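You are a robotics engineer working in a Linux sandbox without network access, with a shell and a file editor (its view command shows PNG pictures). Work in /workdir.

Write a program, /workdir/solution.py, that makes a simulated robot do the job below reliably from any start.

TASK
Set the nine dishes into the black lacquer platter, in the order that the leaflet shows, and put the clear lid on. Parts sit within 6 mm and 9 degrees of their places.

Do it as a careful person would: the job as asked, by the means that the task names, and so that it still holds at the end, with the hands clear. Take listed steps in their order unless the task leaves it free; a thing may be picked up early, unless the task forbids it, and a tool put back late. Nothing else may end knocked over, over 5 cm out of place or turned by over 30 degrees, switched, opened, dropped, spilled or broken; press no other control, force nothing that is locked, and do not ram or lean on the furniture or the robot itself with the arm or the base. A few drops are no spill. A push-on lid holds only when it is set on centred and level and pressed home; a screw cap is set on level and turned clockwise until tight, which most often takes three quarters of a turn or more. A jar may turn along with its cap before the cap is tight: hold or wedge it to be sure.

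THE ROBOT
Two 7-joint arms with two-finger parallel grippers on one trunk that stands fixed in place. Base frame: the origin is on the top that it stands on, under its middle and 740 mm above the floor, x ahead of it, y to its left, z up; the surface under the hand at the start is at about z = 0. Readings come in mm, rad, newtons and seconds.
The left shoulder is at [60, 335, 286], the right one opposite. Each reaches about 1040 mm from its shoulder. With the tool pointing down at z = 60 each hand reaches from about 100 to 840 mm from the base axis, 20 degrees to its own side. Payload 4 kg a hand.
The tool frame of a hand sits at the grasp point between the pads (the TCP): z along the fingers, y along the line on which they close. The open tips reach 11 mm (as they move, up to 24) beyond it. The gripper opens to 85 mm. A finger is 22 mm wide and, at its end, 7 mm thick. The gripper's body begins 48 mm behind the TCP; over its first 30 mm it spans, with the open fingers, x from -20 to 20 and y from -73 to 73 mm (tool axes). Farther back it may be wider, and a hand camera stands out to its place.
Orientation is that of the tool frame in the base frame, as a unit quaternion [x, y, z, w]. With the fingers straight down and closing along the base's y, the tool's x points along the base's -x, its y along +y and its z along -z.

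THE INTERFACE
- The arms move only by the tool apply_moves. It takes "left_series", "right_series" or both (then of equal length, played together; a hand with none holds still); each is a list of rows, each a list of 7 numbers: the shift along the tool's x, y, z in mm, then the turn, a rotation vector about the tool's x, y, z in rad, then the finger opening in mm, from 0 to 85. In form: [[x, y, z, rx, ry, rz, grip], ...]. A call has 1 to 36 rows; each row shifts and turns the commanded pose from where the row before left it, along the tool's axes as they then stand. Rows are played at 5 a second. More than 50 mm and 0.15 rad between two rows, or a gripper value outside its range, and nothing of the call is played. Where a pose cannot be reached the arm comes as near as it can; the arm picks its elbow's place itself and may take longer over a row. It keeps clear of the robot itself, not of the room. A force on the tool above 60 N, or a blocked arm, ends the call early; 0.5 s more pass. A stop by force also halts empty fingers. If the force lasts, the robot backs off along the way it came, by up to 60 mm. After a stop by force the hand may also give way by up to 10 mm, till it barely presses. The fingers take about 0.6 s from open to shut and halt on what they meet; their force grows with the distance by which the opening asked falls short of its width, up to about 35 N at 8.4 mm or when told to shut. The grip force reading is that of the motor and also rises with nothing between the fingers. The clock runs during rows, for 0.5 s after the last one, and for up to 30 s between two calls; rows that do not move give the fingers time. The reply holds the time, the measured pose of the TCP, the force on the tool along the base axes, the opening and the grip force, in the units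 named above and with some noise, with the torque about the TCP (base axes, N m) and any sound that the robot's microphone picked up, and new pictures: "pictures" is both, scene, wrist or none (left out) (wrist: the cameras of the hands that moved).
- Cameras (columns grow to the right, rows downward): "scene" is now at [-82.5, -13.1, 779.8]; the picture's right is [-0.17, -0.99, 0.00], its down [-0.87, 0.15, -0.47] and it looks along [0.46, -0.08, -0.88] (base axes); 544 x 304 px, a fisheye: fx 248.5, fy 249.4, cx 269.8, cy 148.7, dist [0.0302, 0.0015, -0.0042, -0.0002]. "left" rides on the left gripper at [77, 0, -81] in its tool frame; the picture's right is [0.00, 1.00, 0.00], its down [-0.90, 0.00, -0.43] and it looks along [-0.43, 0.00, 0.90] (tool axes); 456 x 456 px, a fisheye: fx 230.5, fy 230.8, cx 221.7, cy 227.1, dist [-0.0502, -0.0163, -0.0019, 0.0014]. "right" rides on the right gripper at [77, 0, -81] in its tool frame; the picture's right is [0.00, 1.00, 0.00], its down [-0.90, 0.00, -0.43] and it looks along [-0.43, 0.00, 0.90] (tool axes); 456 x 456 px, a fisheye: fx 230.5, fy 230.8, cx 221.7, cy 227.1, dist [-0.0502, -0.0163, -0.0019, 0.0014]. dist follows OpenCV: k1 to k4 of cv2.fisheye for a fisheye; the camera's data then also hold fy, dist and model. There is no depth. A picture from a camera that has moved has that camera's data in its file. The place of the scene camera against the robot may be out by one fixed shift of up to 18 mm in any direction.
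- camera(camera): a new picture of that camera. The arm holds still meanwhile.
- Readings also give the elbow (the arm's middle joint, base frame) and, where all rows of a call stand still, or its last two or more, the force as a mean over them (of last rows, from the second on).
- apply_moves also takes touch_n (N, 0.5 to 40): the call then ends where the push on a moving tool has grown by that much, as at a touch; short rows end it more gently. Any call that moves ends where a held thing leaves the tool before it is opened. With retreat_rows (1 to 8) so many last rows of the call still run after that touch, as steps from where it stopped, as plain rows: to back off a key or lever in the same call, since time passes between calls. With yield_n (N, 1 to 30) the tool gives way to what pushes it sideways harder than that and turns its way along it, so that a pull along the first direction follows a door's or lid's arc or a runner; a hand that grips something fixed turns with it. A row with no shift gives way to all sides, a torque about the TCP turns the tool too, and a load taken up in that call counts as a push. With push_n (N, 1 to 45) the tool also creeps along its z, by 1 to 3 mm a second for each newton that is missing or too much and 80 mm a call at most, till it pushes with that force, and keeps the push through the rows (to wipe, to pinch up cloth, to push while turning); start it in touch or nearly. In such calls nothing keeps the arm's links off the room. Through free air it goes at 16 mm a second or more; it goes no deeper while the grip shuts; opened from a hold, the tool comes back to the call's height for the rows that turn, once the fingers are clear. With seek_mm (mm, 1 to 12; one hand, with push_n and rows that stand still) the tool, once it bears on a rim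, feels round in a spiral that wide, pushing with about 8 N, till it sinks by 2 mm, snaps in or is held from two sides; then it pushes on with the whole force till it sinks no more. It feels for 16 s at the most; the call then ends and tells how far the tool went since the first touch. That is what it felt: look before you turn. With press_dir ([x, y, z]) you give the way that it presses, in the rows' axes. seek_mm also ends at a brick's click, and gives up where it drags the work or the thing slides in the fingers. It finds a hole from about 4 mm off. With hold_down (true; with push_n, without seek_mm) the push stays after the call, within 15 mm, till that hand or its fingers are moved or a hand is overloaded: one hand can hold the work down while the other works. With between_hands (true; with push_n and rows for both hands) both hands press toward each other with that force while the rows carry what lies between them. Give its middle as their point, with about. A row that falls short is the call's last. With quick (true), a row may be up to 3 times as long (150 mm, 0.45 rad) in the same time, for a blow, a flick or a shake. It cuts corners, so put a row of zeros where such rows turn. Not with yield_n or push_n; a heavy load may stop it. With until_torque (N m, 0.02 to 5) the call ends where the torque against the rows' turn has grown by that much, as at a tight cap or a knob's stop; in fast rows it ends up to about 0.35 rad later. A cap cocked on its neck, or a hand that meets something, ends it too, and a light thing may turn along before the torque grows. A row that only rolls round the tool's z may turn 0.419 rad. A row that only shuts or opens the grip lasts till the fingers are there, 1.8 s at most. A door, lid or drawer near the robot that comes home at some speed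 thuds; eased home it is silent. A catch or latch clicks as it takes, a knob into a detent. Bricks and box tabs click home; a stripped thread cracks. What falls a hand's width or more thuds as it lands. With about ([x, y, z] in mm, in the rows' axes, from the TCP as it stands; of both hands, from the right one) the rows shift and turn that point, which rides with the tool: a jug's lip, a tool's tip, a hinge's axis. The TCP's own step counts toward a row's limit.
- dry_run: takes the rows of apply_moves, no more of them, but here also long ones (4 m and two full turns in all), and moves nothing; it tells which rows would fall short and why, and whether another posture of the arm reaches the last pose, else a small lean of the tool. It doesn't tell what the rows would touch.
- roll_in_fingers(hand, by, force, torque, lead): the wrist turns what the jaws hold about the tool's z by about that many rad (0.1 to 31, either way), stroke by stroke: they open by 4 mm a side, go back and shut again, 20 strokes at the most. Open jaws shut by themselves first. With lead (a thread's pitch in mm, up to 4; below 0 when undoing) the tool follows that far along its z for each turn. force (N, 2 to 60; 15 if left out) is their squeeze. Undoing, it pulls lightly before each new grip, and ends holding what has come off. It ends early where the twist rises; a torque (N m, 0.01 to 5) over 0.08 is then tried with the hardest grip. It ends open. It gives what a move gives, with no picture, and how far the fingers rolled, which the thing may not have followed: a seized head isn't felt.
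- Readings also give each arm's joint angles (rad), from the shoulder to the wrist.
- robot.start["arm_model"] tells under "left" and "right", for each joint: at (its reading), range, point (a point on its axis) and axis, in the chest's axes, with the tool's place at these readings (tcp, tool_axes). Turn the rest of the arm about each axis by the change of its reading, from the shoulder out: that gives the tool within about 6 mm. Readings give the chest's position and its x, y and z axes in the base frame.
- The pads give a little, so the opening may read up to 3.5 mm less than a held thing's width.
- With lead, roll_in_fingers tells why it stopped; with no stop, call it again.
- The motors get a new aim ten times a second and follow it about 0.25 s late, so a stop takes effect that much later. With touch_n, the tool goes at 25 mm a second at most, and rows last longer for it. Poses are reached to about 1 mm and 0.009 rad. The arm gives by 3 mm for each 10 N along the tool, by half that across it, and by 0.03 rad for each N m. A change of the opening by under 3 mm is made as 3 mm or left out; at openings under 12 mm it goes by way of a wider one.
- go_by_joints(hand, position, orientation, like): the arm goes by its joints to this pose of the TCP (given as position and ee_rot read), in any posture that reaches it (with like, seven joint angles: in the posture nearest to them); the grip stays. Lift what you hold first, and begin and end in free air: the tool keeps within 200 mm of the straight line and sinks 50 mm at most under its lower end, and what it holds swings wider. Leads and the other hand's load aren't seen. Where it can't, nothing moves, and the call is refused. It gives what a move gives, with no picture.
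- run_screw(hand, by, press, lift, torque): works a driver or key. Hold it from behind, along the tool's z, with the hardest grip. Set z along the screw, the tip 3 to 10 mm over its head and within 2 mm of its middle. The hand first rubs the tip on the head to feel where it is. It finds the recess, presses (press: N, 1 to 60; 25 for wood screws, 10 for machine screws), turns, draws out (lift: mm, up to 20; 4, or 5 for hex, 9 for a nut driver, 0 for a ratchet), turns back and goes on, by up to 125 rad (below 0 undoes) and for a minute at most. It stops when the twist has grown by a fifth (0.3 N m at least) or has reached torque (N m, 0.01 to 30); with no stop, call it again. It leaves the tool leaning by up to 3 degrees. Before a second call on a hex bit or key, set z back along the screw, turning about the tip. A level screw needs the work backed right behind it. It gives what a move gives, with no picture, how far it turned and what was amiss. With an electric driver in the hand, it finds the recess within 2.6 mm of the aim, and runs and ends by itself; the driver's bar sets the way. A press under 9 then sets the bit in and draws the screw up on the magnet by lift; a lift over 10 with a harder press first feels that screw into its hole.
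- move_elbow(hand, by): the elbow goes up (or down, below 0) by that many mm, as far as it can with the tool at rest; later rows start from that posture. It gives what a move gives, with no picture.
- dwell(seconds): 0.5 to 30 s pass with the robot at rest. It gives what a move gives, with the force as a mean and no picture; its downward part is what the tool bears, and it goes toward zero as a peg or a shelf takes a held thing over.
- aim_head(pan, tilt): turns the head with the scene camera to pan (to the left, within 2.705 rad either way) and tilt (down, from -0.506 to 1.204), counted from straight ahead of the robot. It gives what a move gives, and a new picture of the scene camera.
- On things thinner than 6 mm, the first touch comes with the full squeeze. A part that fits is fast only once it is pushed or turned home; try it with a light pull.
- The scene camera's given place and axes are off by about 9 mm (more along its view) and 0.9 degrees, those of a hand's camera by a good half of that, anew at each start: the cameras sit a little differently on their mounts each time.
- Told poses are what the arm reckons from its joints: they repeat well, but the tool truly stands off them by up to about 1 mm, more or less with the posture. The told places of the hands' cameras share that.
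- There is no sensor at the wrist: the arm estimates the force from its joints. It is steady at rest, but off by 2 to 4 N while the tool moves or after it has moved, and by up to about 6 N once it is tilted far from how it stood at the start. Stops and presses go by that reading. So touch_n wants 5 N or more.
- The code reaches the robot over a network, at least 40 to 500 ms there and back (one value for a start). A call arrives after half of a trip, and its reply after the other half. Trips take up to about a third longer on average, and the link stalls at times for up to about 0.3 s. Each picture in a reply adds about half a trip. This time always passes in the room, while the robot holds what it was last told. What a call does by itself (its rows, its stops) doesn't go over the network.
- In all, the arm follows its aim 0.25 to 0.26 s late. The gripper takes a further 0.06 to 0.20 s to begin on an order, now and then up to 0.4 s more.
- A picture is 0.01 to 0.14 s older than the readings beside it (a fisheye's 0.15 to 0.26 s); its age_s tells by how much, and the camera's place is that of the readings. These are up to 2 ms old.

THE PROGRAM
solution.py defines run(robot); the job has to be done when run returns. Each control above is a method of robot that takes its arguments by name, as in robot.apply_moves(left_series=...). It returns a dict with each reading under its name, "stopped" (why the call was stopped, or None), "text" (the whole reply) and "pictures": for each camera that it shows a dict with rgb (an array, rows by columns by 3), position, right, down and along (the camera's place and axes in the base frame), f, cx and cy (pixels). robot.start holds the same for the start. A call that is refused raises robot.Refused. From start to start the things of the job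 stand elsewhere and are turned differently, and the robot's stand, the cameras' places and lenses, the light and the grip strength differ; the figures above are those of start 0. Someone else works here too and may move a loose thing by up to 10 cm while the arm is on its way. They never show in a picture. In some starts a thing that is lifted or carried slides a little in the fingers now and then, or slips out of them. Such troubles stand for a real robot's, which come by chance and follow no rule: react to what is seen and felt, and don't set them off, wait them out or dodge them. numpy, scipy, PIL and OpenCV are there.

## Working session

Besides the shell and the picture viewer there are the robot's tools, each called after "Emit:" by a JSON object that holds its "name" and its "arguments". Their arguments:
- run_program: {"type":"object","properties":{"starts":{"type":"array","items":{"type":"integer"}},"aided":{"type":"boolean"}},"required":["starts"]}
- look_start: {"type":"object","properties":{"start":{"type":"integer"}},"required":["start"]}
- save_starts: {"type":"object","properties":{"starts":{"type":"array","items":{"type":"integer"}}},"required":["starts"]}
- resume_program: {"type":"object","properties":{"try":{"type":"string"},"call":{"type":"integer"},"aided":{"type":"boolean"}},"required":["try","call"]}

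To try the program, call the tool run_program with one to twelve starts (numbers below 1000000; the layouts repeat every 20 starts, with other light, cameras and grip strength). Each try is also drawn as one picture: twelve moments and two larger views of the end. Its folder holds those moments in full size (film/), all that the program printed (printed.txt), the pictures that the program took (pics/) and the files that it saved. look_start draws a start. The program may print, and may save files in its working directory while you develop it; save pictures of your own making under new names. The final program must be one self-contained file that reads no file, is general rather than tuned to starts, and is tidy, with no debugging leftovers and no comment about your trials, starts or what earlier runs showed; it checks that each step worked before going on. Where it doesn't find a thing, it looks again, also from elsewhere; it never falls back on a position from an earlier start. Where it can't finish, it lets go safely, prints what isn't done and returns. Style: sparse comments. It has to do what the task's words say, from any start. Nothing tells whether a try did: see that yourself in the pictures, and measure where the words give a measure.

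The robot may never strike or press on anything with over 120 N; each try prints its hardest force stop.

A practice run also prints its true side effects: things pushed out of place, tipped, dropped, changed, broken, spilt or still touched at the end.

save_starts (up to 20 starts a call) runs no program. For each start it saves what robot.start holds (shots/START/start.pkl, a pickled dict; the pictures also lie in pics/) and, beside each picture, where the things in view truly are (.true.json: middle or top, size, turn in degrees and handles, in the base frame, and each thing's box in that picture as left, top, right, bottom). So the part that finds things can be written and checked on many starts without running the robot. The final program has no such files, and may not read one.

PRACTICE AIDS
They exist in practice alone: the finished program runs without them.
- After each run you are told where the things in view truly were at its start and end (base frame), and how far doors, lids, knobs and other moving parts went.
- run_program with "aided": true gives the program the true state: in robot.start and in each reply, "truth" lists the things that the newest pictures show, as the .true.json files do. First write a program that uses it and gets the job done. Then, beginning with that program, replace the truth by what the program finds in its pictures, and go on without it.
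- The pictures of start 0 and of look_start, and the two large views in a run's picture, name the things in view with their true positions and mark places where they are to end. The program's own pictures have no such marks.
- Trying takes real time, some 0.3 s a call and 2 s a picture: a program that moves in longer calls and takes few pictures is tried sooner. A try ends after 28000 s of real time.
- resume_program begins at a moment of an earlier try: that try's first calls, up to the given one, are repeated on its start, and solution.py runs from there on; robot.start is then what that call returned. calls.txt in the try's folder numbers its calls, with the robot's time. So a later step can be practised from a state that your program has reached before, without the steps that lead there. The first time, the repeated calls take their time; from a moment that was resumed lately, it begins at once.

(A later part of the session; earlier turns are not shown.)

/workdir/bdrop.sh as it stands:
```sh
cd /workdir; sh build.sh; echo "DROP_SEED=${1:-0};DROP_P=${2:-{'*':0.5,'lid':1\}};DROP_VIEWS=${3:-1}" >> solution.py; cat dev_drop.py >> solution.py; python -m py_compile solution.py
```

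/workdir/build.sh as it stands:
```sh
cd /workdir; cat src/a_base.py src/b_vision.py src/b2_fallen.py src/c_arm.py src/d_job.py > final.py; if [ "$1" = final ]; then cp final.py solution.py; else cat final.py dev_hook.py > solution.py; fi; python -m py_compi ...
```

```bash
cd /workdir && cat src/b_vision.py
```

```text
# ---------------------------------------------------------------- shapes

class Prism:
    """A convex upright body, given by the directions and distances of its sides."""

    def __init__(self, angles, reach, low, high):
        self.normals = np.array([heading(a) for a in angles])
        self.reach = np.broadcast_to(reach, len(angles)).astype(float)
        self.low, self.high = low, high
        self.faces = np.vstack([self.normals, UP, -UP])
        self.limits = np.r_[self.reach, high, -low]

    def corners(self, z, grow=0.0):
        """Corner k begins side k."""
        normals, reach = self.normals[:, :2], self.reach + grow
        pairs = np.stack([np.roll(normals, 1, 0), normals], 1)
        xy = np.linalg.solve(pairs, np.stack([np.roll(reach, 1), reach], 1)[..., None])[..., 0]
        return np.c_[xy, np.full(len(xy), z)]

    def side(self, k, z, grow=0.0):
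        corners = self.corners(z, grow)
        return corners[k], corners[(k + 1) % len(corners)]

    def skin(self, step=10.0):
        """Points on the body's walls."""
        ring = np.vstack([np.linspace(a, b, 1 + int(np.linalg.norm(b - a) / step), endpoint=False)
                          for a, b in (self.side(k, 0) for k in range(len(self.reach)))])
        levels = np.linspace(self.low, self.high, 2 + int((self.high - self.low) / (2 * step)))
        return np.vstack([ring + UP * z for z in levels])

    def gap(self, points):
        return (points @ self.faces.T - self.limits).max(-1)

    def hides(self, eye, points, grow):
        room = self.limits + grow - self.faces @ eye
        rate = (points - eye) @ self.faces.T
        hit = room / np.where(abs(rate) < 1e-9, 1e-9, rate)
        enter = np.where(rate < 0, hit, 0).max(-1)
        return enter < np.where(rate >= 0, hit, 1).min(-1).clip(max=1)


def box(x0, x1, y0, y1, z0, z1):
    return Prism(np.arange(4) * PI / 2, (x1, y1, -x0, -y0), z0, z1)


def octagon(reach, high):
    return Prism(np.arange(8) * EIGHTH, reach, 0, high)


WEDGE = Prism(np.radians([0, 112.5, 180, 247.5]), (28, 21.6, 28, 21.6), 0, 34)
CUP, PLATTER, LID = octagon(29, 48), octagon(99, 24), octagon(98, 45)
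KNOB = Prism(np.arange(8) * EIGHTH, 13, 53, 69)
WALL, FLOOR, LEDGE, LIP = 2.5, 8.5, 18.0, 24.0
LEAFLET_WIDTH = 420

# The robot's own parts on the table: the camera mast with its foot and bracket, and the arms' bases.
ROBOT = [(octagon(30, 800), pose((-10, 0, 0), (0, -0.1, 0))), (octagon(45, 30), flat(0, 0, 0)),
         (box(-80, 70, -27, 27, 90, 112), flat(0, 0, 0)), *((octagon(52, 400), flat(60, y, 0)) for y in (330, -330))]

# The leaflet's order: clockwise from the far side, then the middle.
FOODS = {"carrot": (198, 132, 74), "cucumber": (132, 165, 103), "egg white": (209, 206, 202),
         "beef": (120, 88, 74), "pickled radish": (202, 151, 174), "egg yolk": (207, 192, 98),
         "mushroom": (66, 65, 65), "red cabbage": (124, 89, 154), "pancake": (212, 206, 195)}
BODIES = {**dict.fromkeys(FOODS, WEDGE), "pancake": CUP, "platter": PLATTER, "lid": LID}


def fingertip(opening):
    """How far the finger tips reach beyond the TCP."""
    return np.interp(opening, (0, 26, 56, 66, 85), (24.3, 24.3, 20, 17.6, 11))


def gripper(opening):
    half, tip = opening / 2, fingertip(opening)
    parts = [box(-22, 22, -45, 45, -110, -50)]
    for y in (1, -1):
        parts += [box(-11, 11, *sorted((y * half, y * (half + 7.5))), tip - 38, tip),
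                  box(-11, 11, *sorted((y * half, y * (half + 13))), tip - 38, tip - 26),
                  box(-19, 19, *sorted((y * (half - 2), y * (half + 31))), -80, tip - 38)]
    return parts


@lru_cache
def hand_skin(opening):
    """Points on the gripper, its camera and the wrist, in the tool frame."""
    rest = [box(-42, 42, -42, 42, -300, -75), box(42, 100, -22, 22, -115, -68)]
    return np.vstack([part.skin(6) for part in gripper(opening)] + [part.skin(20) for part in rest])


def clearance(points, obstacles):
    return min([body.gap(apply(inv(frame), points)).min() for body, frame in obstacles] + [200.0])


# ---------------------------------------------------------------- pictures

def redness(rgb):
    return rgb[..., 0] - rgb[..., 1] - abs(rgb[..., 1] - rgb[..., 2])


def chroma(rgb):
    return rgb.max(-1) - rgb.min(-1)


def warmth(rgb):
    return 150 * np.log((rgb[..., 0] + 15) / (rgb[..., 2] + 15))


class View:
    """A picture of a hand camera, with the hand's state at the time."""

    def __init__(self, picture, arm):
        self.arm, self.tool = arm, arm.now
        axes = np.array([picture[name] for name in ("right", "down", "along")]).T
        self.told = pose(picture["position"], Rotation.from_matrix(axes).as_rotvec())
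        self.focus = np.array([picture["f"], picture["fy"]])
        self.middle = np.array([picture["cx"], picture["cy"]])
        self.dist = picture["dist"]
        rgb = picture["rgb"].astype(np.float32)
        rows, columns = np.indices(rgb.shape[:2])
        self.lit = np.hypot(columns - self.middle[0], rows - self.middle[1]) < 0.98 * picture["f"]
        self.rgb = rgb * np.float32(170 / np.percentile(rgb[self.lit][:, 1], 75))
        self.blockers = [(part, self.tool) for part in gripper(arm.width)]

    @property
    def frame(self):
        return self.told @ self.arm.mount

    @property
    def eye(self):
        return self.frame[:3, 3]

    def project(self, points, frame=None):
        local = apply(inv(self.frame if frame is None else frame), points)
        off = np.hypot(local[..., 0], local[..., 1]) + 1e-9
        angle = np.arctan2(off, local[..., 2]).clip(max=1.5)
        bent = angle * np.polyval([*self.dist[::-1], 1], angle ** 2)
        return self.middle + self.focus * local[..., :2] * (bent / off)[..., None]

    def sample(self, pixels):
        """Colours at pixels, and whether these lie in the picture."""
        grid = pixels.reshape(len(pixels), -1, 2).astype(np.float32)
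        rgb = cv2.remap(self.rgb, grid, None, cv2.INTER_CUBIC).clip(min=0)
        inside = cv2.remap(self.lit.astype(np.uint8), grid, None, cv2.INTER_NEAREST)
        return rgb.reshape(*pixels.shape[:-1], 3), inside.reshape(pixels.shape[:-1]) > 0

    def hidden(self, points, others=()):
        hidden = np.zeros(points.shape[:-1], bool)
        for body, frame in [*self.blockers, *others]:
            back = inv(frame)
            hidden |= body.hides(apply(back, self.eye), apply(back, points), 1.5)
        return hidden

    def colours(self, points, others=()):
        rgb, inside = self.sample(self.project(points))
        return rgb, inside & ~self.hidden(points, others)

    def from_above(self, z, step, slant=1.15):
        """The plane at height z as a map: its points, their colours, and which of them are seen."""
        half = slant * (self.eye[2] - z)
        ticks = np.arange(-half, half, step)
        x, y = np.meshgrid(ticks, ticks)
        points = np.stack([x + self.eye[0], y + self.eye[1], np.full_like(x, z)], -1)
        rgb, seen = self.colours(points)
        return points, rgb, seen & (np.hypot(x, y) < half)


# ---------------------------------------------------------------- fitting outlines to pictures

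def step_up(*features):
    """An edge across which one of some features of the colour rises outward."""
    return lambda rgb: 8 * gaussian_filter1d([f(rgb) for f in features], 1.6, order=1, mode="nearest").max(0)


RIM_INSIDE = step_up(lambda rgb: 0.7 * redness(rgb), lambda rgb: 0.5 * (redness(rgb) + rgb[..., 0]))
RIM_OUTSIDE = step_up(lambda rgb: 0.7 * (2 * rgb[..., 1] - rgb[..., 0] - rgb[..., 2]))
ONTO_WOOD = step_up(lambda rgb: 1.5 * (rgb[..., :2].min(-1) - rgb[..., 2]))
OUT_OF_GLASS = step_up(lambda rgb: 3 * warmth(rgb))


def dish_edges(body, eye):
    for k, normal in enumerate(body.normals):
        yield *body.side(k, body.high, -WALL), normal, RIM_INSIDE
        if normal @ eye < body.reach[k]:
            yield *body.side(k, body.high, 0.4), normal, RIM_OUTSIDE


def platter_edges(body, eye):
    for k, normal in enumerate(body.normals):
        out = normal @ eye
        reach, z = max(((92, 24), (98.7, LEDGE), (98.7, 4.5)), key=lambda p: (p[0] - out) / (eye[2] - p[1]))
        yield *body.side(k, z, reach - 99), normal, ONTO_WOOD


def lid_edges(body, eye):
    for k, normal in enumerate(body.normals):
        yield *body.side(k, body.high if normal @ eye < body.reach[k] else 0), normal, OUT_OF_GLASS


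EDGES = {WEDGE: dish_edges, CUP: dish_edges, PLATTER: platter_edges, LID: lid_edges}


def match_edges(view, body, frame, reach, others):
    """Looks for each piece of the body's edges within `reach` pixels of where it should be.

    Gives the pieces' middles on the body, the pixels found, the edges' normals and their strengths.
    """
    lines, outward, kinds = [], [], []
    for start, end, normal, kind in EDGES[body](body, apply(inv(frame), view.eye)):
        count = max(2, round(np.linalg.norm(end - start) / 19))
        lines += list(np.linspace(start, end, 9 * count + 4)[2:-2].reshape(count, 9, 3))
        outward += [normal] * count
        kinds += [kind] * count
    lines, outward = np.array(lines), np.array(outward)
    points = apply(frame, lines)
    pixels = view.project(points)
    normals = unit(pixels[:, -1] - pixels[:, 0])[:, ::-1] * (1, -1)
    beyond = view.project(apply(frame, lines[:, 4] + outward)) - pixels[:, 4]
    normals *= np.sign((beyond * normals).sum(-1))[:, None]
    offsets = np.arange(-reach - 2, reach + 2.01, 0.5)
    rgb, inside = view.sample(pixels[:, :, None] + offsets[:, None] * normals[:, None, None])
    seen = inside.all(-1) & ~view.hidden(points, others)
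    found = []
    for i in np.flatnonzero(seen.sum(1) >= 6):
        response = kinds[i](rgb[i, seen[i]].mean(0))
        peak = np.zeros(len(response), bool)
        peak[4:-4] = ((response > np.roll(response, 1)) & (response >= np.roll(response, -1)))[4:-4]
        best = np.argmax(peak * response * (1 - 0.4 * (offsets / (reach + 2)) ** 2))
        shift = strength = 0.0
        if peak[best]:
            before, strength, after = response[best - 1:best + 2]
            shift = offsets[best] + 0.25 * (before - after) / (before - 2 * strength + after)
        found.append([*lines[i, 4], *(pixels[i, 4] + shift * normals[i]), *normals[i], strength])
    found = np.array(found).reshape(-1, 8)
    return found[:, :3], found[:, 3:5], found[:, 5:7], found[:, 7]


# How freely a fit may shift and turn a body about the middle of its top, or a camera on its mount.
FIXED = (1e-3,) * 3 + (1e-5,) * 3
SETTLED = (4, 4, 0.1, 1e-5, 1e-5, 0.05)
IN_HAND = (3, 3, 4, 0.1, 0.1, 0.05)
LEVEL = (50, 50, 1e-3, 1e-5, 1e-5, 0.5)
UPRIGHT = (50, 50, 10, 1e-5, 1e-5, 0.5)
STANDING = (50, 50, 3, 0.05, 0.05, 0.5)
FREE = (50, 50, 10, 0.2, 0.2, 0.5)
MOUNT = (6, 6, 8, 0.012, 0.012, 0.012)
NUDGE = np.array([0.05] * 3 + [5e-4] * 3)


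def fit(body, frame, views, freedom, reaches=(6, 4, 2.5, 2), others=(), arm=None):
    """Moves a body onto its edges in the views; with `arm`, also that arm's camera on its mount.

    Gives the pose and the share of the body's visible edges that were found there.
    """
    spread = np.array([*freedom, *(MOUNT if arm else ())], float)
    change = np.zeros(len(spread))
    pivot = pose(UP * body.high)
    mount = arm.mount if arm else None

    def placed(values):
        return frame @ pivot @ pose(values[:3], values[3:6]) @ inv(pivot)

    def misses(values):
        at, out = placed(values), []
        for view, (middles, pixels, normals, _) in zip(views, matches):
            camera = view.told @ mount @ pose(values[6:9], values[9:]) if view.arm is arm else None
            out.append(((view.project(apply(at, middles), camera) - pixels) * normals).sum(-1))
        return np.concatenate(out)

    for reach in reaches:
        matches = [match_edges(view, body, placed(change), reach, others) for view in views]
        strength = np.concatenate([match[3] for match in matches])
        if len(strength) < 5:
            return frame, 0.0
        miss = misses(change)
        slopes = np.stack([(misses(change + nudge) - miss) / nudge.sum()
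                           for nudge in np.diag(np.resize(NUDGE, len(change)))], 1) * spread
        move = np.zeros(len(change))
        for scale in (reach, reach / 2, reach / 4, reach / 4):
            weight = np.clip((strength - 6) / 20, 0, 1) / (1 + ((miss + slopes @ move) / scale) ** 2) ** 2
            weighted = slopes.T * weight / (0.2 * reach) ** 2
            move = -np.linalg.solve(weighted @ slopes + np.eye(len(move)), weighted @ miss + change / spread)
        change = change + move * spread
        if arm:
            arm.mount = mount @ pose(change[6:9], change[9:])
    return placed(change), float(np.mean((strength > 10) / (1 + (misses(change) / 0.9) ** 4)))


def fit_tilt(body, frame, views, others):
    """Most things stand level; a tilt is believed where it fits the views clearly better."""
    top = apply(frame, UP * body.high)
    upright = flat(*top - UP * body.high, yaw_of(frame))
    level = fit(body, upright, views, UPRIGHT, (6, 4, 3, 2, 2), others)
    tilted = max((fit(body, guess, views, FREE, (8, 6, 4, 3, 2, 2), others) for guess in (frame, level[0])),
                 key=lambda f: f[1])
    return tilted if tilted[1] > level[1] + 0.08 else level


# ---------------------------------------------------------------- finding things

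def band(body, yaw, inner, outer, step):
    """Weights that average a map over a band along the body's outline."""
    size = int((np.linalg.norm(body.corners(0, outer), axis=1).max()) / step) + 2
    x, y = np.meshgrid(*[np.arange(-size, size + 1) * step] * 2)
    gap = (np.stack([x, y, 0 * x], -1) @ apply(flat(0, 0, 0, yaw), body.normals).T - body.reach).max(-1)
    weights = np.clip(np.minimum(gap - inner, outer - gap) / step + 0.5, 0, 1)
    return (weights / weights.sum()).astype(np.float32)


def search(view, body, z, step, feature, bands, score, least, most):
    """Level poses, best first, where the feature's means over the bands give a high score."""
    points, rgb, seen = view.from_above(z, step)
    seen = seen.astype(np.float32)
    values = feature(rgb).astype(np.float32) * seen
    yaws = np.arange(0, 2 * PI, PI / 15) if body is WEDGE else np.arange(0, EIGHTH, EIGHTH / 6)
    scores = []
    for yaw in yaws:
        kernels = [band(body, yaw, *limits, step) for limits in bands]
        shares = [cv2.filter2D(seen, -1, k, borderType=cv2.BORDER_CONSTANT) for k in kernels]
        means = [cv2.filter2D(values, -1, k, borderType=cv2.BORDER_CONSTANT) / np.maximum(share, 0.1)
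                 for k, share in zip(kernels, shares)]
        scores.append(score(*means) * np.clip((np.min(shares, 0) - 0.45) / 0.4, 0, 1))
    scores = np.array(scores)
    near = int(1.2 * body.reach[0] / step)
    peaks = (scores == maximum_filter(scores, (7, near, near), mode="wrap")) & (scores > least)
    best = np.argwhere(peaks)[np.argsort(-scores[peaks])[:most]]
    return [flat(*points[i, j, :2], z - body.high, yaws[k]) for k, i, j in best]


def distance(a, b):
    """Between two poses, seen from above."""
    return np.linalg.norm(a[:2, 3] - b[:2, 3])


def distinct(sightings, spacing):
    """The best of sightings (quality, name, pose) that stand apart."""
    kept = []
    for sighting in sorted(sightings, key=lambda s: -s[0]):
        if all(distance(sighting[2], other[2]) > spacing for other in kept):
            kept.append(sighting)
    return kept


def food_colour(view, body, frame):
    spots = np.linspace(body.corners(body.high, -9), UP * body.high, 6, endpoint=False)
    rgb, seen = view.colours(apply(frame, spots))
    return np.median(rgb[seen] if seen.any() else rgb[0], 0)


def tone(colour):
    """Brightness and two hue ratios, as logarithms."""
    red, green, blue = np.log(np.add(colour, 15.0))
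    return np.array([green, red - green, green - blue])


def unlike(colour, name):
    """How far a colour is from a food's, allowing for glare, fading, shade and a cast."""
    known, white = tone(FOODS[name]), tone((235, 235, 235))
    glare, fading = 0.18 * (white - known), known * (0, 0.1, 0.1)
    shade = 0.044 + 0.05 * (white - known)[0]
    spread = np.outer(glare, glare) + np.outer(fading, fading) + np.diag([shade, 0.035, 0.035]) ** 2
    off = tone(colour) - known
    return np.sqrt(off @ np.linalg.solve(spread, off))


def food_in(view, body, frame):
    colour = food_colour(view, body, frame)
    return min((unlike(colour, name), name) for name in FOODS if BODIES[name] is body)


def may_hold(view, frame, name):
    """Whether what lies in a dish at that pose can be the named food."""
    return unlike(food_colour(view, BODIES[name], frame), name) < min(5.5, food_in(view, BODIES[name], frame)[0] + 1.5)


def find_dishes(view):
    sightings = []
    for body, most in ((WEDGE, 45), (CUP, 5)):
        for guess in search(view, body, body.high + 4, 2.0, lambda rgb: redness(rgb).clip(-5, 60),
                            [(-14, -6), (-3, 0.5), (5, 12)],
                            lambda food, rim, out: rim - 0.5 * food - 0.7 * out, 9, most):
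            frame, support = fit(body, guess, [view], STANDING, (6, 4, 2.5, 2))
            off, name = food_in(view, body, frame)
            if 0.4 < support < 0.85 and off < 4.5:
                tilted, better = fit(body, frame, [view], FREE, (5, 3, 2, 2))
                if better - 0.15 > support and tilt_of(tilted) < 0.4:
                    frame, support = tilted, better - 0.15
            if support > 0.5 and off < 4.5 and -12 < frame[2, 3] < 25:
                sightings.append((support - 0.04 * off, name, frame))
    return distinct(sightings, 36)


def find_platter(view):
    fits = [fit(PLATTER, guess, [view], STANDING, (8, 5, 3, 2))
            for guess in search(view, PLATTER, 22, 3.0, lambda rgb: chroma(rgb).clip(max=50),
                                [(-40, -16), (-10, -2), (5, 20)],
                                lambda floor, rim, out: np.minimum(floor, out) - rim, 7, 3)]
    return [(support, "platter", frame) for frame, support in fits
            if support > 0.65 and rim_colour(view, frame).max() < 110]


def rim_colour(view, frame):
    rgb, seen = view.colours(apply(frame, PLATTER.corners(21, -6)[None]))
    return np.median(rgb[seen] if seen.any() else rgb[0], 0)


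def knob_contrast(view, frame):
    """How much paler than its surroundings the place of the lid's knob is."""
    rgb, seen = view.colours(apply(frame, [KNOB.corners(KNOB.high, grow) for grow in (-7, 16)]))
    return np.median(warmth(rgb[1]) - warmth(rgb[0])) if seen[0].all() else 0.0


def find_lid(view):
    def paler(rgb):
        return (warmth(rgb) - cv2.GaussianBlur(warmth(rgb), (0, 0), 4)).clip(-4, 4)

    sightings = []
    for guess in search(view, LID, 47, 3.0, paler, [(-9, -1), (1, 9)], lambda glass, out: out - glass, 2, 8):
        frame, support = fit(LID, guess, [view], STANDING, (8, 5, 3, 2))
        if support > 0.55 and knob_contrast(view, frame) > 8:
            sightings.append((support, "lid", frame))
    return distinct(sightings, 100)


def find_leaflet(views, platter):
    """The leaflet as an obstacle: a ramp that rises from the near edge of a wide white area behind the platter."""
    x, y = np.meshgrid(platter[0, 3] + np.arange(50, 450, 5.0), platter[1, 3] + np.arange(-450, 450, 5.0))
    white, looks = np.zeros(x.shape), np.zeros(x.shape)
    for view in views:
        rgb, seen = view.colours(np.stack([x, y, 0 * x], -1))
        wood = np.median(warmth(view.rgb[:250][view.lit[:250]]))
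        white += seen & (warmth(rgb) < 0.5 * wood) & (rgb.max(-1) > 50)
        looks += seen
    half = LEAFLET_WIDTH // 10
    kernel = np.full((2 * half + 17, 17), -1.0)
    kernel[8:-8, 8:] = 1
    score = cv2.filter2D((white - 0.5 * looks) / (looks + 0.5), -1, kernel, borderType=cv2.BORDER_CONSTANT)
    at = np.unravel_index(score.argmax(), score.shape)
    if score[at] < 0.1 * kernel.size:
        return []
    ramp = Prism(np.radians([0, 148, 270]), (200, 0, 0), -LEAFLET_WIDTH / 2 - 10, LEAFLET_WIDTH / 2 + 10)
    return [(ramp, pose((x[at] - 6, y[at], 0), (PI / 2, 0, 0)))]
```

```bash
cd /workdir && cat dev_hook.py; tail -n 30 solution.py | head -5
```

```text
import pickle as _pk, time as _tm, traceback as _tb, functools as _ft
np.set_printoptions(precision=1,suppress=True,linewidth=200)
_LOG=[];_OUT=open('debug.txt','w');_S={'tag':'','job':None,'clock':0,'truth':{}}
_print=print
def _log(*a):
    _print(f"{_S['clock']:6.1f}",*a,file=_OUT,flush=True)
def print(*a): _log('PRINT',*a);_print(*a)
def _tn(n): return {'lacquer platter':'platter','platter lid':'lid'}.get(n,n.replace(' dish',''))
def _p(f): return f"{f[:3,3].round(1)} yaw {np.degrees(yaw_of(f)):.1f} tilt {np.degrees(tilt_of(f)):.1f}"
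def _err(n,f):
    t=_S['truth'].get(n)
    if not t: return ''
    b=BODIES[n];h=69 if b is LID else b.high
    return f" ERR {apply(f,[0,0,h/2])-t['centre']} {np.degrees(wrap(yaw_of(f)-np.radians(t['yaw']+90*(b is WEDGE)),2*PI if b is WEDGE else EIGHTH)):.1f} tilt {t['tilt']}"
class _R:
    def __init__(s,r): s.r=r;s.start=r.start;s.Refused=r.Refused;s.n=0
    def __getattr__(s,k):
        def f(**kw):
            r=getattr(s.r,k)(**kw);s.n+=1
            _S['clock']=r.get('clock',_S['clock'])
            for t in r.get('truth',[]) or []: _S['truth'][_tn(t['name'])]=t
            if k=='apply_moves':
                sd='left' if 'left_series' in kw else 'right';o={a:b for a,b in kw.items() if 'series' not in a}
                extra=[l for l in r['text'].split('\n') if l and not l.startswith(('left','right','clock','chest','head'))]
                if o or r['stopped'] or extra: _log('   #',s.n,sd,len(kw[sd+'_series']),o,r[sd+'_position'],'F',r[sd+'_contact_force'],'w',r[sd+'_grip_width'],r[sd+'_grip_force'],(r['stopped'] or '')[:150].replace('the force on the tool changed by as much as was asked','TOUCH').split('; the comm')[0],str(extra)[:200] if extra and not r['stopped'] else '')
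            if k=='dry_run' and 'fall short' in r['text']: _log('   dry',kw.keys(),r['text'][r['text'].find('(row'):][:90].replace('\n',' '))
            if k=='camera':
                sd=kw['camera'];a=[a for a in _S['job'].arms if a.side==sd][0];j=_S['job']
                _LOG.append((_S['tag'],sd,{**{q:v for q,v in a.reply.items() if q not in('text','pictures')},'pictures':r['pictures'],'truth':r.get('truth',[]),'mount':a.mount,'things':dict(j.things),'held':j.held,'carried':j.carried,'done':list(j.done)}))
                _log('   pic',len(_LOG)-1,'#',s.n,sd,_S['tag'],a.joints)
            return r
        return f
def _wrap(name,after=None):
    f=getattr(Job,name)
    def g(self,*a,**k):
        old=_S['tag'];_S['tag']=name+' '+' '.join(x for x in a if isinstance(x,str));t=_tm.process_time()
        try: r=f(self,*a,**k)
        finally: _S['tag']=old
        if after: _log(name,after(self,r,*a),f'({_tm.process_time()-t:.1f}s)')
        return r
    setattr(Job,name,g)
_wrap('take_overview',lambda j,r:_p(j.things['platter'])+str([f[:2,3] for b,f in j.leaflet]))
_wrap('read_overview',lambda j,r:''.join('\n          '+n+' '+_p(f)+_err(n,f) for n,f in j.things.items()))
_wrap('calibrate',lambda j,r,a:f"{a.side} {a.mount[:3,3]} {turn_of(a.mount)*1000} "+_err('platter',j.things['platter']))
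_wrap('locate',lambda j,r,n:n+' '+_p(j.things[n])+_err(n,j.things[n]))
_wrap('choose',lambda j,r,n:f"{n} {r[0].arm.side} direct={r[1]} w{r[0].hold.width} cost {r[0].cost:.1f} lean {tilt_of(r[0].grasp@FLIP):.2f} take {r[0].arm.polar(j.things[n]@r[0].grasp).round(2).tolist()} leave {r[0].arm.polar(r[0].target@r[0].grasp).round(2).tolist()}")
_wrap('pick',lambda j,r,n,p:f"{n} w {p.arm.width} "+_p(j.things[n])+_err(n,j.things[n]))
_wrap('hover',lambda j,r,a,n,*_:'platter '+_p(j.things['platter'])+_err('platter',j.things['platter']))
_wrap('recheck',lambda j,r:j.done);_wrap('search_round',lambda j,r,a,n:n+' '+(_p(r)+_err(n,r) if r is not None else 'None'));_wrap('set_wedge');_wrap('set_centred');_wrap('set_down');_wrap('find_platter_again',lambda j,r,a:_p(j.things['platter']))
_wrap('confirm',lambda j,r,a,n:f"{n} {r} off "+_p(inv(j.place_of(n))@j.things[n])+_err(n,j.things[n]))
_ch=Job.check_hold
def _ch2(j,v):
    h=j.held;_ch(j,v);d=inv(h)@j.held;_log('  hold change',apply(d,UP*BODIES[j.carried].high)-UP*BODIES[j.carried].high,np.degrees(turn_of(d)),_err(j.carried,v.tool@j.held))
Job.check_hold=_ch2
_lg=Job.let_go
def _lg2(j,a,*r):
    if j.carried and 'platter' in j.things: _log('  let go at',_p(inv(j.place_of(j.carried))@a.now@j.held))
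    _lg(j,a,*r)
Job.let_go=_lg2
_ff=find_fallen
def find_fallen(v,n,*a):
    r=_ff(v,n,*a);_log('  fallen',round(r[1],2),_p(r[0]),_err(n,r[0]));return r
_fit=fit
def fit(body,frame,views,freedom,*a,**k):
    r=_fit(body,frame,views,freedom,*a,**k)
    if freedom in(SETTLED,IN_HAND,LEVEL,FREE,UPRIGHT) and not(freedom is FREE and len(views)==1): _log('     fit',{SETTLED:'settled',IN_HAND:'hand',LEVEL:'level',FREE:'free',UPRIGHT:'upright'}[freedom],round(r[1],2),(r[0]-frame)[:3,3],round(np.degrees(tilt_of(r[0])),1))
    return r
_pl=Arm.play
def _pl2(a,rows,**k):
    t=a.aim
    for row in rows: t=t@pose(row[:3],row[3:6])
    ok=_pl(a,rows,**k)
    if not ok and not a.reply['stopped']: _log('SHORT',a.side,len(rows),np.round(apart(t,a.now),3).tolist(),a.polar(t).round(2).tolist(),a.joints,[l for l in a.reply['text'].split('\n') if 'short' in l or 'allow' in l])
    return ok
Arm.play=_pl2
_ji=Job.__init__
def _ji2(j,r): _ji(j,r);_S['job']=j
Job.__init__=_ji2
_run=run
def run(robot):
    try: _run(_R(robot))
    except Exception: print(_tb.format_exc())
    _pk.dump(_LOG,open('log.pkl','wb'));_print('clock',_S['clock'],'pics',len(_LOG))
    if _DROP['rng'] is None: _DROP['rng']=np.random.default_rng(int(j.robot.start['pictures']['scene']['rgb'].sum())+DROP_SEED)
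    rng=_DROP['rng']
    if j.carried and _S['tag'].startswith('hover') and not k and len(rows)>4 and j.carried not in _DROP['n'] and not j.slipped(a):
        _DROP['n'][j.carried]=1
        if rng.random()<DROP_P.get(j.carried,DROP_P['*']):
```

```bash
cd /workdir && sed -i '/DROP_VIEWS==2/d' dev_drop.py && sh bdrop.sh 0 "{'*':0.3,'lid':0.7}" 0 && sed -n 345,356p src/d_job.py
```

```text
    def find_platter_again(self, arm):
        view = self.look_at(arm, self.things["platter"][:3, 3], 330, 20)
        sightings = find_platter(view)
        if not sightings:
            raise Trouble("the platter is not where it was")
        self.adopt_platter(sightings[0][2], [view])

    # ------------------------------------------------------------ planning

    def room(self, tool, hold, name):
        """The space left round the hand where it takes or leaves a thing."""
        points = apply(tool, np.vstack([hand_skin(hold.opening), hand_skin(hold.width)]))
```

Emit:
{"name": "run_program", "arguments": {"starts": [21,22,24,25], "aided": true}}

```text
start 21: the program ran to its end; ended at 391 s after 217 calls; force stops 0; side effects: none; picture: runs/019_start21/film.png
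truly, at the start (base frame, mm): lacquer platter middle [278.0, 56.0, 12.0], turned 89.0 degrees; carrot dish middle [222.0, 204.0, 22.0], turned -13.0 degrees; cucumber dish middle [255.0, -308.0, 25.0], turned -93.0 degrees; egg white dish middle [202.0, 430.0, 23.0], turned 26.0 degrees; beef dish middle [469.0, 254.0, 25.0], turned -174.0 degrees; pickled radish dish middle [265.0, -122.0, 25.0], turned -93.0 degrees; egg yolk dish middle [282.0, 332.0, 25.0], turned -45.0 degrees; mushroom dish middle [490.0, 468.0, 25.0], turned 105.0 degrees; red cabbage dish middle [358.0, 481.0, 25.0], turned -113.0 degrees; pancake dish middle [108.0, -156.0, 24.0], turned -128.0 degrees; platter lid middle [411.0, -223.0, 43.0], turned -93.0 degrees; first platter board middle [360.0, 355.0, 4.0], turned -90.0 degrees; second platter board middle [368.0, -221.0, 4.0], turned -93.0 degrees; platter leaflet middle [635.0, 60.0, 133.0], turned -90.0 degrees
truly, at the end (base frame, mm): lacquer platter middle [278.0, 56.0, 12.0], turned 89.0 degrees; carrot dish middle [222.0, 204.0, 22.0], turned -13.0 degrees; cucumber dish middle [255.0, -308.0, 25.0], turned -93.0 degrees; egg white dish middle [202.0, 430.0, 23.0], turned 26.0 degrees; beef dish middle [469.0, 254.0, 25.0], turned -174.0 degrees; pickled radish dish middle [265.0, -122.0, 25.0], turned -93.0 degrees; egg yolk dish middle [282.0, 332.0, 25.0], turned -45.0 degrees; mushroom dish middle [490.0, 468.0, 25.0], turned 105.0 degrees; red cabbage dish middle [358.0, 481.0, 25.0], turned -113.0 degrees; pancake dish middle [108.0, -156.0, 24.0], turned -128.0 degrees; platter lid middle [411.0, -223.0, 43.0], turned -93.0 degrees; first platter board middle [360.0, 355.0, 4.0], turned -90.0 degrees
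Looking again: the left hand has no way there
Looking again: the left hand has no way there
A view is left out: the left hand has no way there
Looking again: the left hand has no way there
Looking again: the left hand has no way there
Looking again: the left hand has no way there
Stopped: the cameras could not be checked against the platter
Not done: carrot, cucumber, egg white, beef, pickled radish, egg yolk, mushroom, red cabbage, pancake, lid
clock 390.7 pics 49

start 22: the program ran to its end; ended at 1198 s after 618 calls; force stops 0; side effects: none; picture: runs/019_start22/film.png
truly, at the start (base frame, mm): lacquer platter middle [262.0, -46.0, 12.0], turned -21.0 degrees; carrot dish middle [335.0, 266.0, 25.0], turned -69.0 degrees; cucumber dish middle [250.0, -443.0, 25.0], turned -106.0 degrees; egg white dish middle [209.0, 317.0, 25.0], turned 9.0 degrees; beef dish middle [446.0, 173.0, 25.0], turned 179.0 degrees; pickled radish dish middle [181.0, -218.0, 17.0], turned 1.0 degrees; egg yolk dish middle [238.0, 147.0, 25.0], turned 32.0 degrees; mushroom dish middle [458.0, 266.0, 25.0], turned -98.0 degrees; red cabbage dish middle [334.0, 392.0, 25.0], turned 35.0 degrees; pancake dish middle [242.0, -344.0, 32.0], turned -92.0 degrees; platter lid middle [408.0, -339.0, 43.0], turned 84.0 degrees; platter leaflet middle [633.0, -10.0, 133.0], turned -90.0 degrees; first platter board middle [344.0, 268.0, 4.0], turned -83.0 degrees; second platter board middle [350.0, -347.0, 4.0], turned -92.0 degrees
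truly, at the end (base frame, mm): lacquer platter middle [263.0, -48.0, 12.0], turned -21.0 degrees; carrot dish middle [317.0, -69.0, 25.0], turned -111.0 degrees; cucumber dish middle [287.0, -102.0, 25.0], turned -156.0 degrees; egg white dish middle [241.0, -102.0, 25.0], turned 159.0 degrees; beef dish middle [209.0, -72.0, 25.0], turned 114.0 degrees; pickled radish dish middle [208.0, -28.0, 25.0], turned 70.0 degrees; egg yolk dish middle [240.0, 6.0, 25.0], turned 24.0 degrees; mushroom dish middle [285.0, 6.0, 25.0], turned -22.0 degrees; red cabbage dish middle [316.0, -25.0, 25.0], turned -67.0 degrees; pancake dish middle [263.0, -49.0, 32.0], turned -156.0 degrees; platter lid middle [262.0, -47.0, 52.0], turned -111.0 degrees; second platter board middle [349.0, -347.0, 4.0], turned -92.0 degrees
Trying again: the pickled radish slipped out
Trying again: the pancake slipped out
Trying again: no hand can take the pickled radish
Trying again: no hand can take the pickled radish
Trying again: the lid slipped out
The platter is filled and its lid is on.
clock 1197.5 pics 128

start 24: the program ran to its end; ended at 439 s after 217 calls; force stops 0; side effects: none; picture: runs/019_start24/film.png
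truly, at the start (base frame, mm): lacquer platter middle [274.0, 45.0, 12.0], turned 174.0 degrees; carrot dish middle [331.0, 226.0, 25.0], turned -93.0 degrees; cucumber dish middle [195.0, -390.0, 23.0], turned -169.0 degrees; egg white dish middle [213.0, 374.0, 25.0], turned 144.0 degrees; beef dish middle [457.0, 235.0, 25.0], turned -18.0 degrees; pickled radish dish middle [261.0, -172.0, 25.0], turned 165.0 degrees; egg yolk dish middle [221.0, 241.0, 25.0], turned -15.0 degrees; mushroom dish middle [461.0, 445.0, 25.0], turned -143.0 degrees; red cabbage dish middle [352.0, 362.0, 25.0], turned 130.0 degrees; pancake dish middle [239.0, -248.0, 32.0], turned -98.0 degrees; platter lid middle [436.0, -360.0, 41.0], turned -129.0 degrees; first platter board middle [352.0, 338.0, 4.0], turned -89.0 degrees; platter leaflet middle [635.0, 88.0, 133.0], turned -90.0 degrees; second platter board middle [346.0, -264.0, 4.0], turned -98.0 degrees
truly, at the end (base frame, mm): lacquer platter middle [274.0, 45.0, 12.0], turned 174.0 degrees; carrot dish middle [331.0, 226.0, 25.0], turned -93.0 degrees; cucumber dish middle [195.0, -390.0, 23.0], turned -169.0 degrees; egg white dish middle [213.0, 374.0, 25.0], turned 144.0 degrees; beef dish middle [457.0, 235.0, 25.0], turned -18.0 degrees; pickled radish dish middle [261.0, -172.0, 25.0], turned 165.0 degrees; egg yolk dish middle [221.0, 241.0, 25.0], turned -15.0 degrees; mushroom dish middle [461.0, 445.0, 25.0], turned -143.0 degrees; red cabbage dish middle [352.0, 362.0, 25.0], turned 130.0 degrees; pancake dish middle [239.0, -248.0, 32.0], turned -98.0 degrees; platter lid middle [436.0, -360.0, 41.0], turned -129.0 degrees; first platter board middle [352.0, 338.0, 4.0], turned -89.0 degrees
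Looking again: the left hand has no way there
Looking again: the left hand has no way there
A view is left out: the left hand has no way there
Looking again: the left hand has no way there
Looking again: the left hand has no way there
Looking again: the left hand has no way there
Stopped: the cameras could not be checked against the platter
Not done: carrot, cucumber, egg white, beef, pickled radish, egg yolk, mushroom, red cabbage, pancake, lid
clock 438.8 pics 49

start 25: the program ran to its end; ended at 1068 s after 523 calls; force stops 0; side effects: none; picture: runs/019_start25/film.png
truly, at the start (base frame, mm): lacquer platter middle [328.0, -119.0, 12.0], turned -93.0 degrees; carrot dish middle [333.0, 112.0, 25.0], turned -112.0 degrees; cucumber dish middle [241.0, -539.0, 25.0], turned -27.0 degrees; egg white dish middle [159.0, 189.0, 17.0], turned 143.0 degrees; beef dish middle [482.0, 119.0, 25.0], turned -171.0 degrees; pickled radish dish middle [233.0, -323.0, 25.0], turned -112.0 degrees; egg yolk dish middle [116.0, 34.0, 17.0], turned -135.0 degrees; mushroom dish middle [461.0, 239.0, 25.0], turned -75.0 degrees; red cabbage dish middle [334.0, 304.0, 23.0], turned 115.0 degrees; pancake dish middle [263.0, -455.0, 32.0], turned -93.0 degrees; platter lid middle [465.0, -549.0, 41.0], turned 8.0 degrees; platter leaflet middle [636.0, -135.0, 133.0], turned -91.0 degrees; second platter board middle [371.0, -460.0, 4.0], turned -93.0 degrees; first platter board middle [370.0, 159.0, 4.0], turned -89.0 degrees
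truly, at the end (base frame, mm): lacquer platter middle [330.0, -121.0, 12.0], turned -93.0 degrees; carrot dish middle [388.0, -125.0, 25.0], turned -93.0 degrees; cucumber dish middle [369.0, -164.0, 25.0], turned -138.0 degrees; egg white dish middle [328.0, -179.0, 25.0], turned 178.0 degrees; beef dish middle [287.0, -161.0, 25.0], turned 133.0 degrees; pickled radish dish middle [271.0, -119.0, 25.0], turned 87.0 degrees; egg yolk dish middle [289.0, -78.0, 25.0], turned 42.0 degrees; mushroom dish middle [333.0, -62.0, 25.0], turned -3.0 degrees; red cabbage dish middle [374.0, -82.0, 25.0], turned -48.0 degrees; pancake dish middle [331.0, -120.0, 32.0], turned -3.0 degrees; platter lid middle [330.0, -121.0, 52.0], turned 42.0 degrees; second platter board middle [371.0, -460.0, 4.0], turned -93.0 degrees
Trying again: the carrot slipped out
Trying again: the carrot slipped out
Trying again: the egg white slipped out
Trying again: the egg yolk slipped out
Trying again: the lid slipped out
The platter is filled and its lid is on.
clock 1067.8 pics 99
```

```bash
cd /workdir && head -60 runs/019_start21/debug.txt | grep -v "fit " | cut -c1-230; echo; head -60 runs/019_start24/debug.txt | grep -v "fit " | cut -c1-230 | sed -n 8,40p
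```

```text
  31.6    pic 0 # 10 left take_overview  [2.929, -0.476, 1.497, 1.892, 0.494, 1.325, 1.023]
  36.2    pic 1 # 13 left take_overview  [2.192, -0.532, 1.454, 1.888, 0.538, 1.356, 0.972]
  43.3    pic 2 # 16 left take_overview  [2.206, -0.113, 2.239, 1.883, 0.096, 1.187, -1.648]
  47.9    pic 3 # 19 left take_overview  [1.681, -0.093, 2.553, 1.876, 0.058, 1.187, -1.595]
  61.8    pic 4 # 25 right take_overview  [0.929, 0.086, -0.077, 1.866, 0.012, 1.189, 1.592]
  66.1    pic 5 # 28 right take_overview  [0.48, 0.086, 0.265, 1.866, -0.024, 1.196, 1.649]
  73.3    pic 6 # 31 right take_overview  [0.541, 0.091, 0.66, 1.874, -0.059, 1.196, -1.504]
  77.8    pic 7 # 34 right take_overview  [0.045, 0.113, 1.011, 1.881, -0.103, 1.199, -1.449]
  77.8 take_overview [276.7  57.8   0. ] yaw -1.1 tilt 0.0[array([530.7,  62.8])] (2.0s)
  88.9    pic 8 # 38 right calibrate  [1.283, 0.445, 0.192, 1.695, -0.098, 1.014, -1.593]
  91.4    pic 9 # 41 right calibrate  [1.112, 0.569, 0.176, 1.81, -0.138, 0.775, -1.401]
  95.7    pic 10 # 44 right calibrate  [0.862, 0.515, -0.271, 1.97, 0.209, 0.686, -0.197]
 100.1    pic 11 # 47 right calibrate  [0.67, 0.688, -0.7, 1.792, 0.562, 0.871, 1.035]
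 102.6    pic 12 # 50 right calibrate  [0.412, 0.583, -0.796, 1.658, 0.457, 1.096, 1.328]
 102.6 calibrate right [ 3.6  0.2 -6.1] [-0.4 -0.7  5.7]  ERR [-0.  -0.8 -0. ] -0.3 tilt 0 (0.4s)
 121.2    pic 13 # 57 left calibrate  [2.948, -0.607, 1.756, 2.007, 0.677, 1.114, 1.009]
 121.2    dry dict_keys(['left_series']) (row 4: joint 1 at its end (1 is at the shoulder); short by 18.0 mm and 0.0 rad; another p
 121.2    dry dict_keys(['left_series']) (row 5: joint 1 at its end (1 is at the shoulder); short by 18.0 mm and 0.0 rad; another p
 121.2    dry dict_keys(['left_series']) (row 7: joint 1 at its end (1 is at the shoulder); short by 132.0 mm and 0.0 rad; another 
 121.2    dry dict_keys(['left_series']) (row 9: joint 1 at its end (1 is at the shoulder); short by 132.0 mm and 0.0 rad; another 
 121.2 PRINT Looking again: the left hand has no way there
 124.2    pic 14 # 64 left take_overview  [2.714, -0.607, 1.372, 2.056, 0.627, 1.288, 1.408]
 128.5    pic 15 # 67 left take_overview  [1.997, -0.691, 1.321, 2.051, 0.681, 1.353, 1.335]
 138.2    pic 16 # 71 left take_overview  [1.955, -0.07, 2.227, 2.049, 0.066, 1.049, -2.211]
 142.8    pic 17 # 74 left take_overview  [1.41, -0.07, 2.499, 2.033, 0.049, 1.058, -2.182]
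 157.2    pic 18 # 80 right take_overview  [0.106, 0.105, -0.742, 2.012, 0.087, 1.049, 2.108]
 161.5    pic 19 # 83 right take_overview  [-0.304, 0.082, -0.374, 2.016, 0.038, 1.049, 2.164]
 171.2    pic 20 # 87 right take_overview  [-0.197, 0.065, 0.068, 2.026, -0.007, 1.051, -2.183]
 175.8    pic 21 # 90 right take_overview  [-0.618, 0.068, 0.473, 2.032, -0.038, 1.054, -2.142]
 175.8 take_overview [278.5  58.6   0. ] yaw -1.3 tilt 0.0[array([530.7,  62.8])] (1.6s)
 191.5    pic 22 # 96 left calibrate  [2.932, -0.614, 1.74, 2.016, 0.684, 1.117, 0.998]
 191.5    dry dict_keys(['left_series']) (row 4: joint 1 at its end (1 is at the shoulder); short by 13.0 mm and 0.0 rad; another p
 191.5    dry dict_keys(['left_series']) (row 5: joint 1 at its end (1 is at the shoulder); short by 13.0 mm and 0.0 rad; another p
 191.5    dry dict_keys(['left_series']) (row 7: joint 1 at its end (1 is at the shoulder); short by 120.0 mm and 0.0 rad; another 
 191.5    dry dict_keys(['left_series']) (row 9: joint 1 at its end (1 is at the shoulder); short by 120.0 mm and 0.0 rad; another 
 191.5 PRINT Looking again: the left hand has no way there
 191.5    dry dict_keys(['left_series']) (row 6: joint 1 at its end (1 is at the shoulder); short by 9.0 mm and 0.017 rad; another 
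 191.5    dry dict_keys(['left_series']) (row 6: joint 1 at its end (1 is at the shoulder); short by 13.0 mm and 0.035 rad; another
 191.5    dry dict_keys(['left_series']) (row 9: joint 1 at its end (1 is at the shoulder); short by 15.0 mm and 0.035 rad; another
 191.5    dry dict_keys(['left_series']) (row 6: joint 1 at its end (1 is at the shoulder); short by 3.0 mm and 0.017 rad; another 
 191.5 PRINT A view is left out: the left hand has no way there
 195.2    pic 23 # 107 left take_overview  [2.471, -0.393, 1.806, 1.976, 0.431, 1.107, 0.649]
 200.7    pic 24 # 110 left take_overview  [2.56, -0.201, 2.423, 1.962, 0.154, 1.035, -1.203]
 205.3    pic 25 # 113 left take_overview  [1.902, -0.183, 2.601, 1.957, 0.106, 1.03, -1.143]
 219.0    pic 26 # 119 right take_overview  [0.428, 0.255, -0.873, 1.925, 0.223, 1.059, 0.859]
 223.4    pic 27 # 122 right take_overview  [-0.082, 0.206, -0.557, 1.929, 0.12, 1.042, 0.979]
 228.9    pic 28 # 125 right take_overview  [0.017, 0.169, -0.087, 1.941, 0.017, 1.031, -1.114]
 233.5    pic 29 # 128 right take_overview  [-0.45, 0.171, 0.302, 1.943, -0.059, 1.04, -1.019]
 233.5 take_overview [276.   54.7   0. ] yaw -1.7 tilt 0.0[array([530.7,  62.8])] (1.4s)
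 247.2    pic 30 # 134 left calibrate  [2.955, -0.59, 1.775, 2.005, 0.654, 1.103, 1.033]
 247.2    dry dict_keys(['left_series']) (row 4: joint 1 at its end (1 is at the shoulder); short by 20.0 mm and 0.0 rad; another p
 247.2    dry dict_keys(['left_series']) (row 5: joint 1 at its end (1 is at the shoulder); short by 20.0 mm and 0.0 rad; another p
 247.2    dry dict_keys(['left_series']) (row 7: joint 1 at its end (1 is at the shoulder); short by 132.0 mm and 0.0 rad; another 
 247.2    dry dict_keys(['left_series']) (row 9: joint 1 at its end (1 is at the shoulder); short by 132.0 mm and 0.0 rad; another 
 247.2 PRINT Looking again: the left hand has no way there
 250.0    pic 31 # 141 left take_overview  [2.909, -0.435, 1.522, 1.887, 0.447, 1.304, 1.082]
 254.3    pic 32 # 144 left take_overview  [2.178, -0.483, 1.492, 1.883, 0.492, 1.333, 1.025]
 261.5    pic 33 # 147 left take_overview  [2.204, -0.11, 2.239, 1.878, 0.093, 1.197, -1.646]
 266.0    pic 34 # 150 left take_overview  [1.749, -0.087, 2.632, 1.871, 0.047, 1.194, -1.58]

  88.5    pic 7 # 34 right take_overview  [-0.475, 0.089, 0.422, 1.866, -0.04, 1.196, -1.538]
  88.5 take_overview [279.7  46.8   0. ] yaw -6.5 tilt 0.0[array([538.7,  81.8])] (2.0s)
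 100.5    pic 8 # 38 right calibrate  [0.838, 0.469, -0.422, 1.7, 0.22, 1.023, -1.888]
 103.6    pic 9 # 41 right calibrate  [0.709, 0.592, -0.38, 1.829, 0.298, 0.773, -1.799]
 108.6    pic 10 # 44 right calibrate  [0.483, 0.635, -0.805, 1.986, 0.642, 0.792, -0.616]
 113.5    pic 11 # 47 right calibrate  [0.428, 0.909, -1.173, 1.808, 0.942, 1.112, 0.698]
 116.7    pic 12 # 50 right calibrate  [0.18, 0.826, -1.312, 1.672, 0.822, 1.312, 0.997]
 116.7 calibrate right [ -1.5  -1.9 -14.1] [ 5.9 -4.   1.8]  ERR [ 0.2 -0.2 -0. ] -0.2 tilt 0 (0.4s)
 136.4    pic 13 # 57 left calibrate  [2.997, -0.604, 1.782, 1.991, 0.668, 1.112, 1.018]
 136.4    dry dict_keys(['left_series']) (row 3: joint 1 at its end (1 is at the shoulder); short by 10.0 mm and 0.0 rad; another p
 136.4    dry dict_keys(['left_series']) (row 5: joint 1 at its end (1 is at the shoulder); short by 6.0 mm and 0.0 rad; another po
 136.4    dry dict_keys(['left_series']) (row 7: joint 1 at its end (1 is at the shoulder); short by 159.0 mm and 0.0 rad; another 
 136.4    dry dict_keys(['left_series']) (row 9: joint 1 at its end (1 is at the shoulder); short by 165.0 mm and 0.017 rad; anothe
 136.4 PRINT Looking again: the left hand has no way there
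 140.7    pic 14 # 64 left take_overview  [2.709, -0.602, 1.374, 2.056, 0.618, 1.283, 1.421]
 145.7    pic 15 # 67 left take_overview  [1.997, -0.681, 1.33, 2.051, 0.675, 1.346, 1.34]
 156.2    pic 16 # 71 left take_overview  [1.941, -0.079, 2.213, 2.047, 0.068, 1.051, -2.215]
 161.4    pic 17 # 74 left take_overview  [1.491, -0.065, 2.588, 2.037, 0.04, 1.051, -2.169]
 176.8    pic 18 # 80 right take_overview  [-0.36, 0.503, -1.602, 1.995, 0.539, 1.216, 1.546]
 181.8    pic 19 # 83 right take_overview  [-1.1, 0.532, -1.62, 1.997, 0.565, 1.232, 1.51]
 192.4    pic 20 # 87 right take_overview  [-0.801, 0.096, -0.581, 2.011, 0.058, 1.051, -2.264]
 197.5    pic 21 # 90 right take_overview  [-1.19, 0.075, -0.143, 2.016, 0.014, 1.058, -2.204]
 197.5 take_overview [279.5  44.5  -0. ] yaw -6.4 tilt 0.0[array([538.7,  81.8])] (1.6s)
 214.4    pic 22 # 96 left calibrate  [2.986, -0.644, 1.747, 1.977, 0.71, 1.147, 0.979]
 214.4    dry dict_keys(['left_series']) (row 3: joint 1 at its end (1 is at the shoulder); short by 9.0 mm and 0.0 rad; another po
 214.4    dry dict_keys(['left_series']) (row 4: joint 1 at its end (1 is at the shoulder); short by 9.0 mm and 0.0 rad; another po
 214.4    dry dict_keys(['left_series']) (row 7: joint 1 at its end (1 is at the shoulder); short by 164.0 mm and 0.0 rad; another 
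 214.4    dry dict_keys(['left_series']) (row 9: joint 1 at its end (1 is at the shoulder); short by 164.0 mm and 0.0 rad; another 
 214.4 PRINT Looking again: the left hand has no way there
 214.4    dry dict_keys(['left_series']) (row 5: joint 1 at its end (1 is at the shoulder); short by 20.0 mm and 0.035 rad; another
 214.4    dry dict_keys(['left_series']) (row 6: joint 1 at its end (1 is at the shoulder); short by 14.0 mm and 0.052 rad; another
 214.4    dry dict_keys(['left_series']) (row 7: joint 1 at its end (1 is at the shoulder); short by 6.0 mm and 0.017 rad; another 
 214.4    dry dict_keys(['left_series']) (row 6: joint 1 at its end (1 is at the shoulder); short by 5.0 mm and 0.017 rad; another 
```

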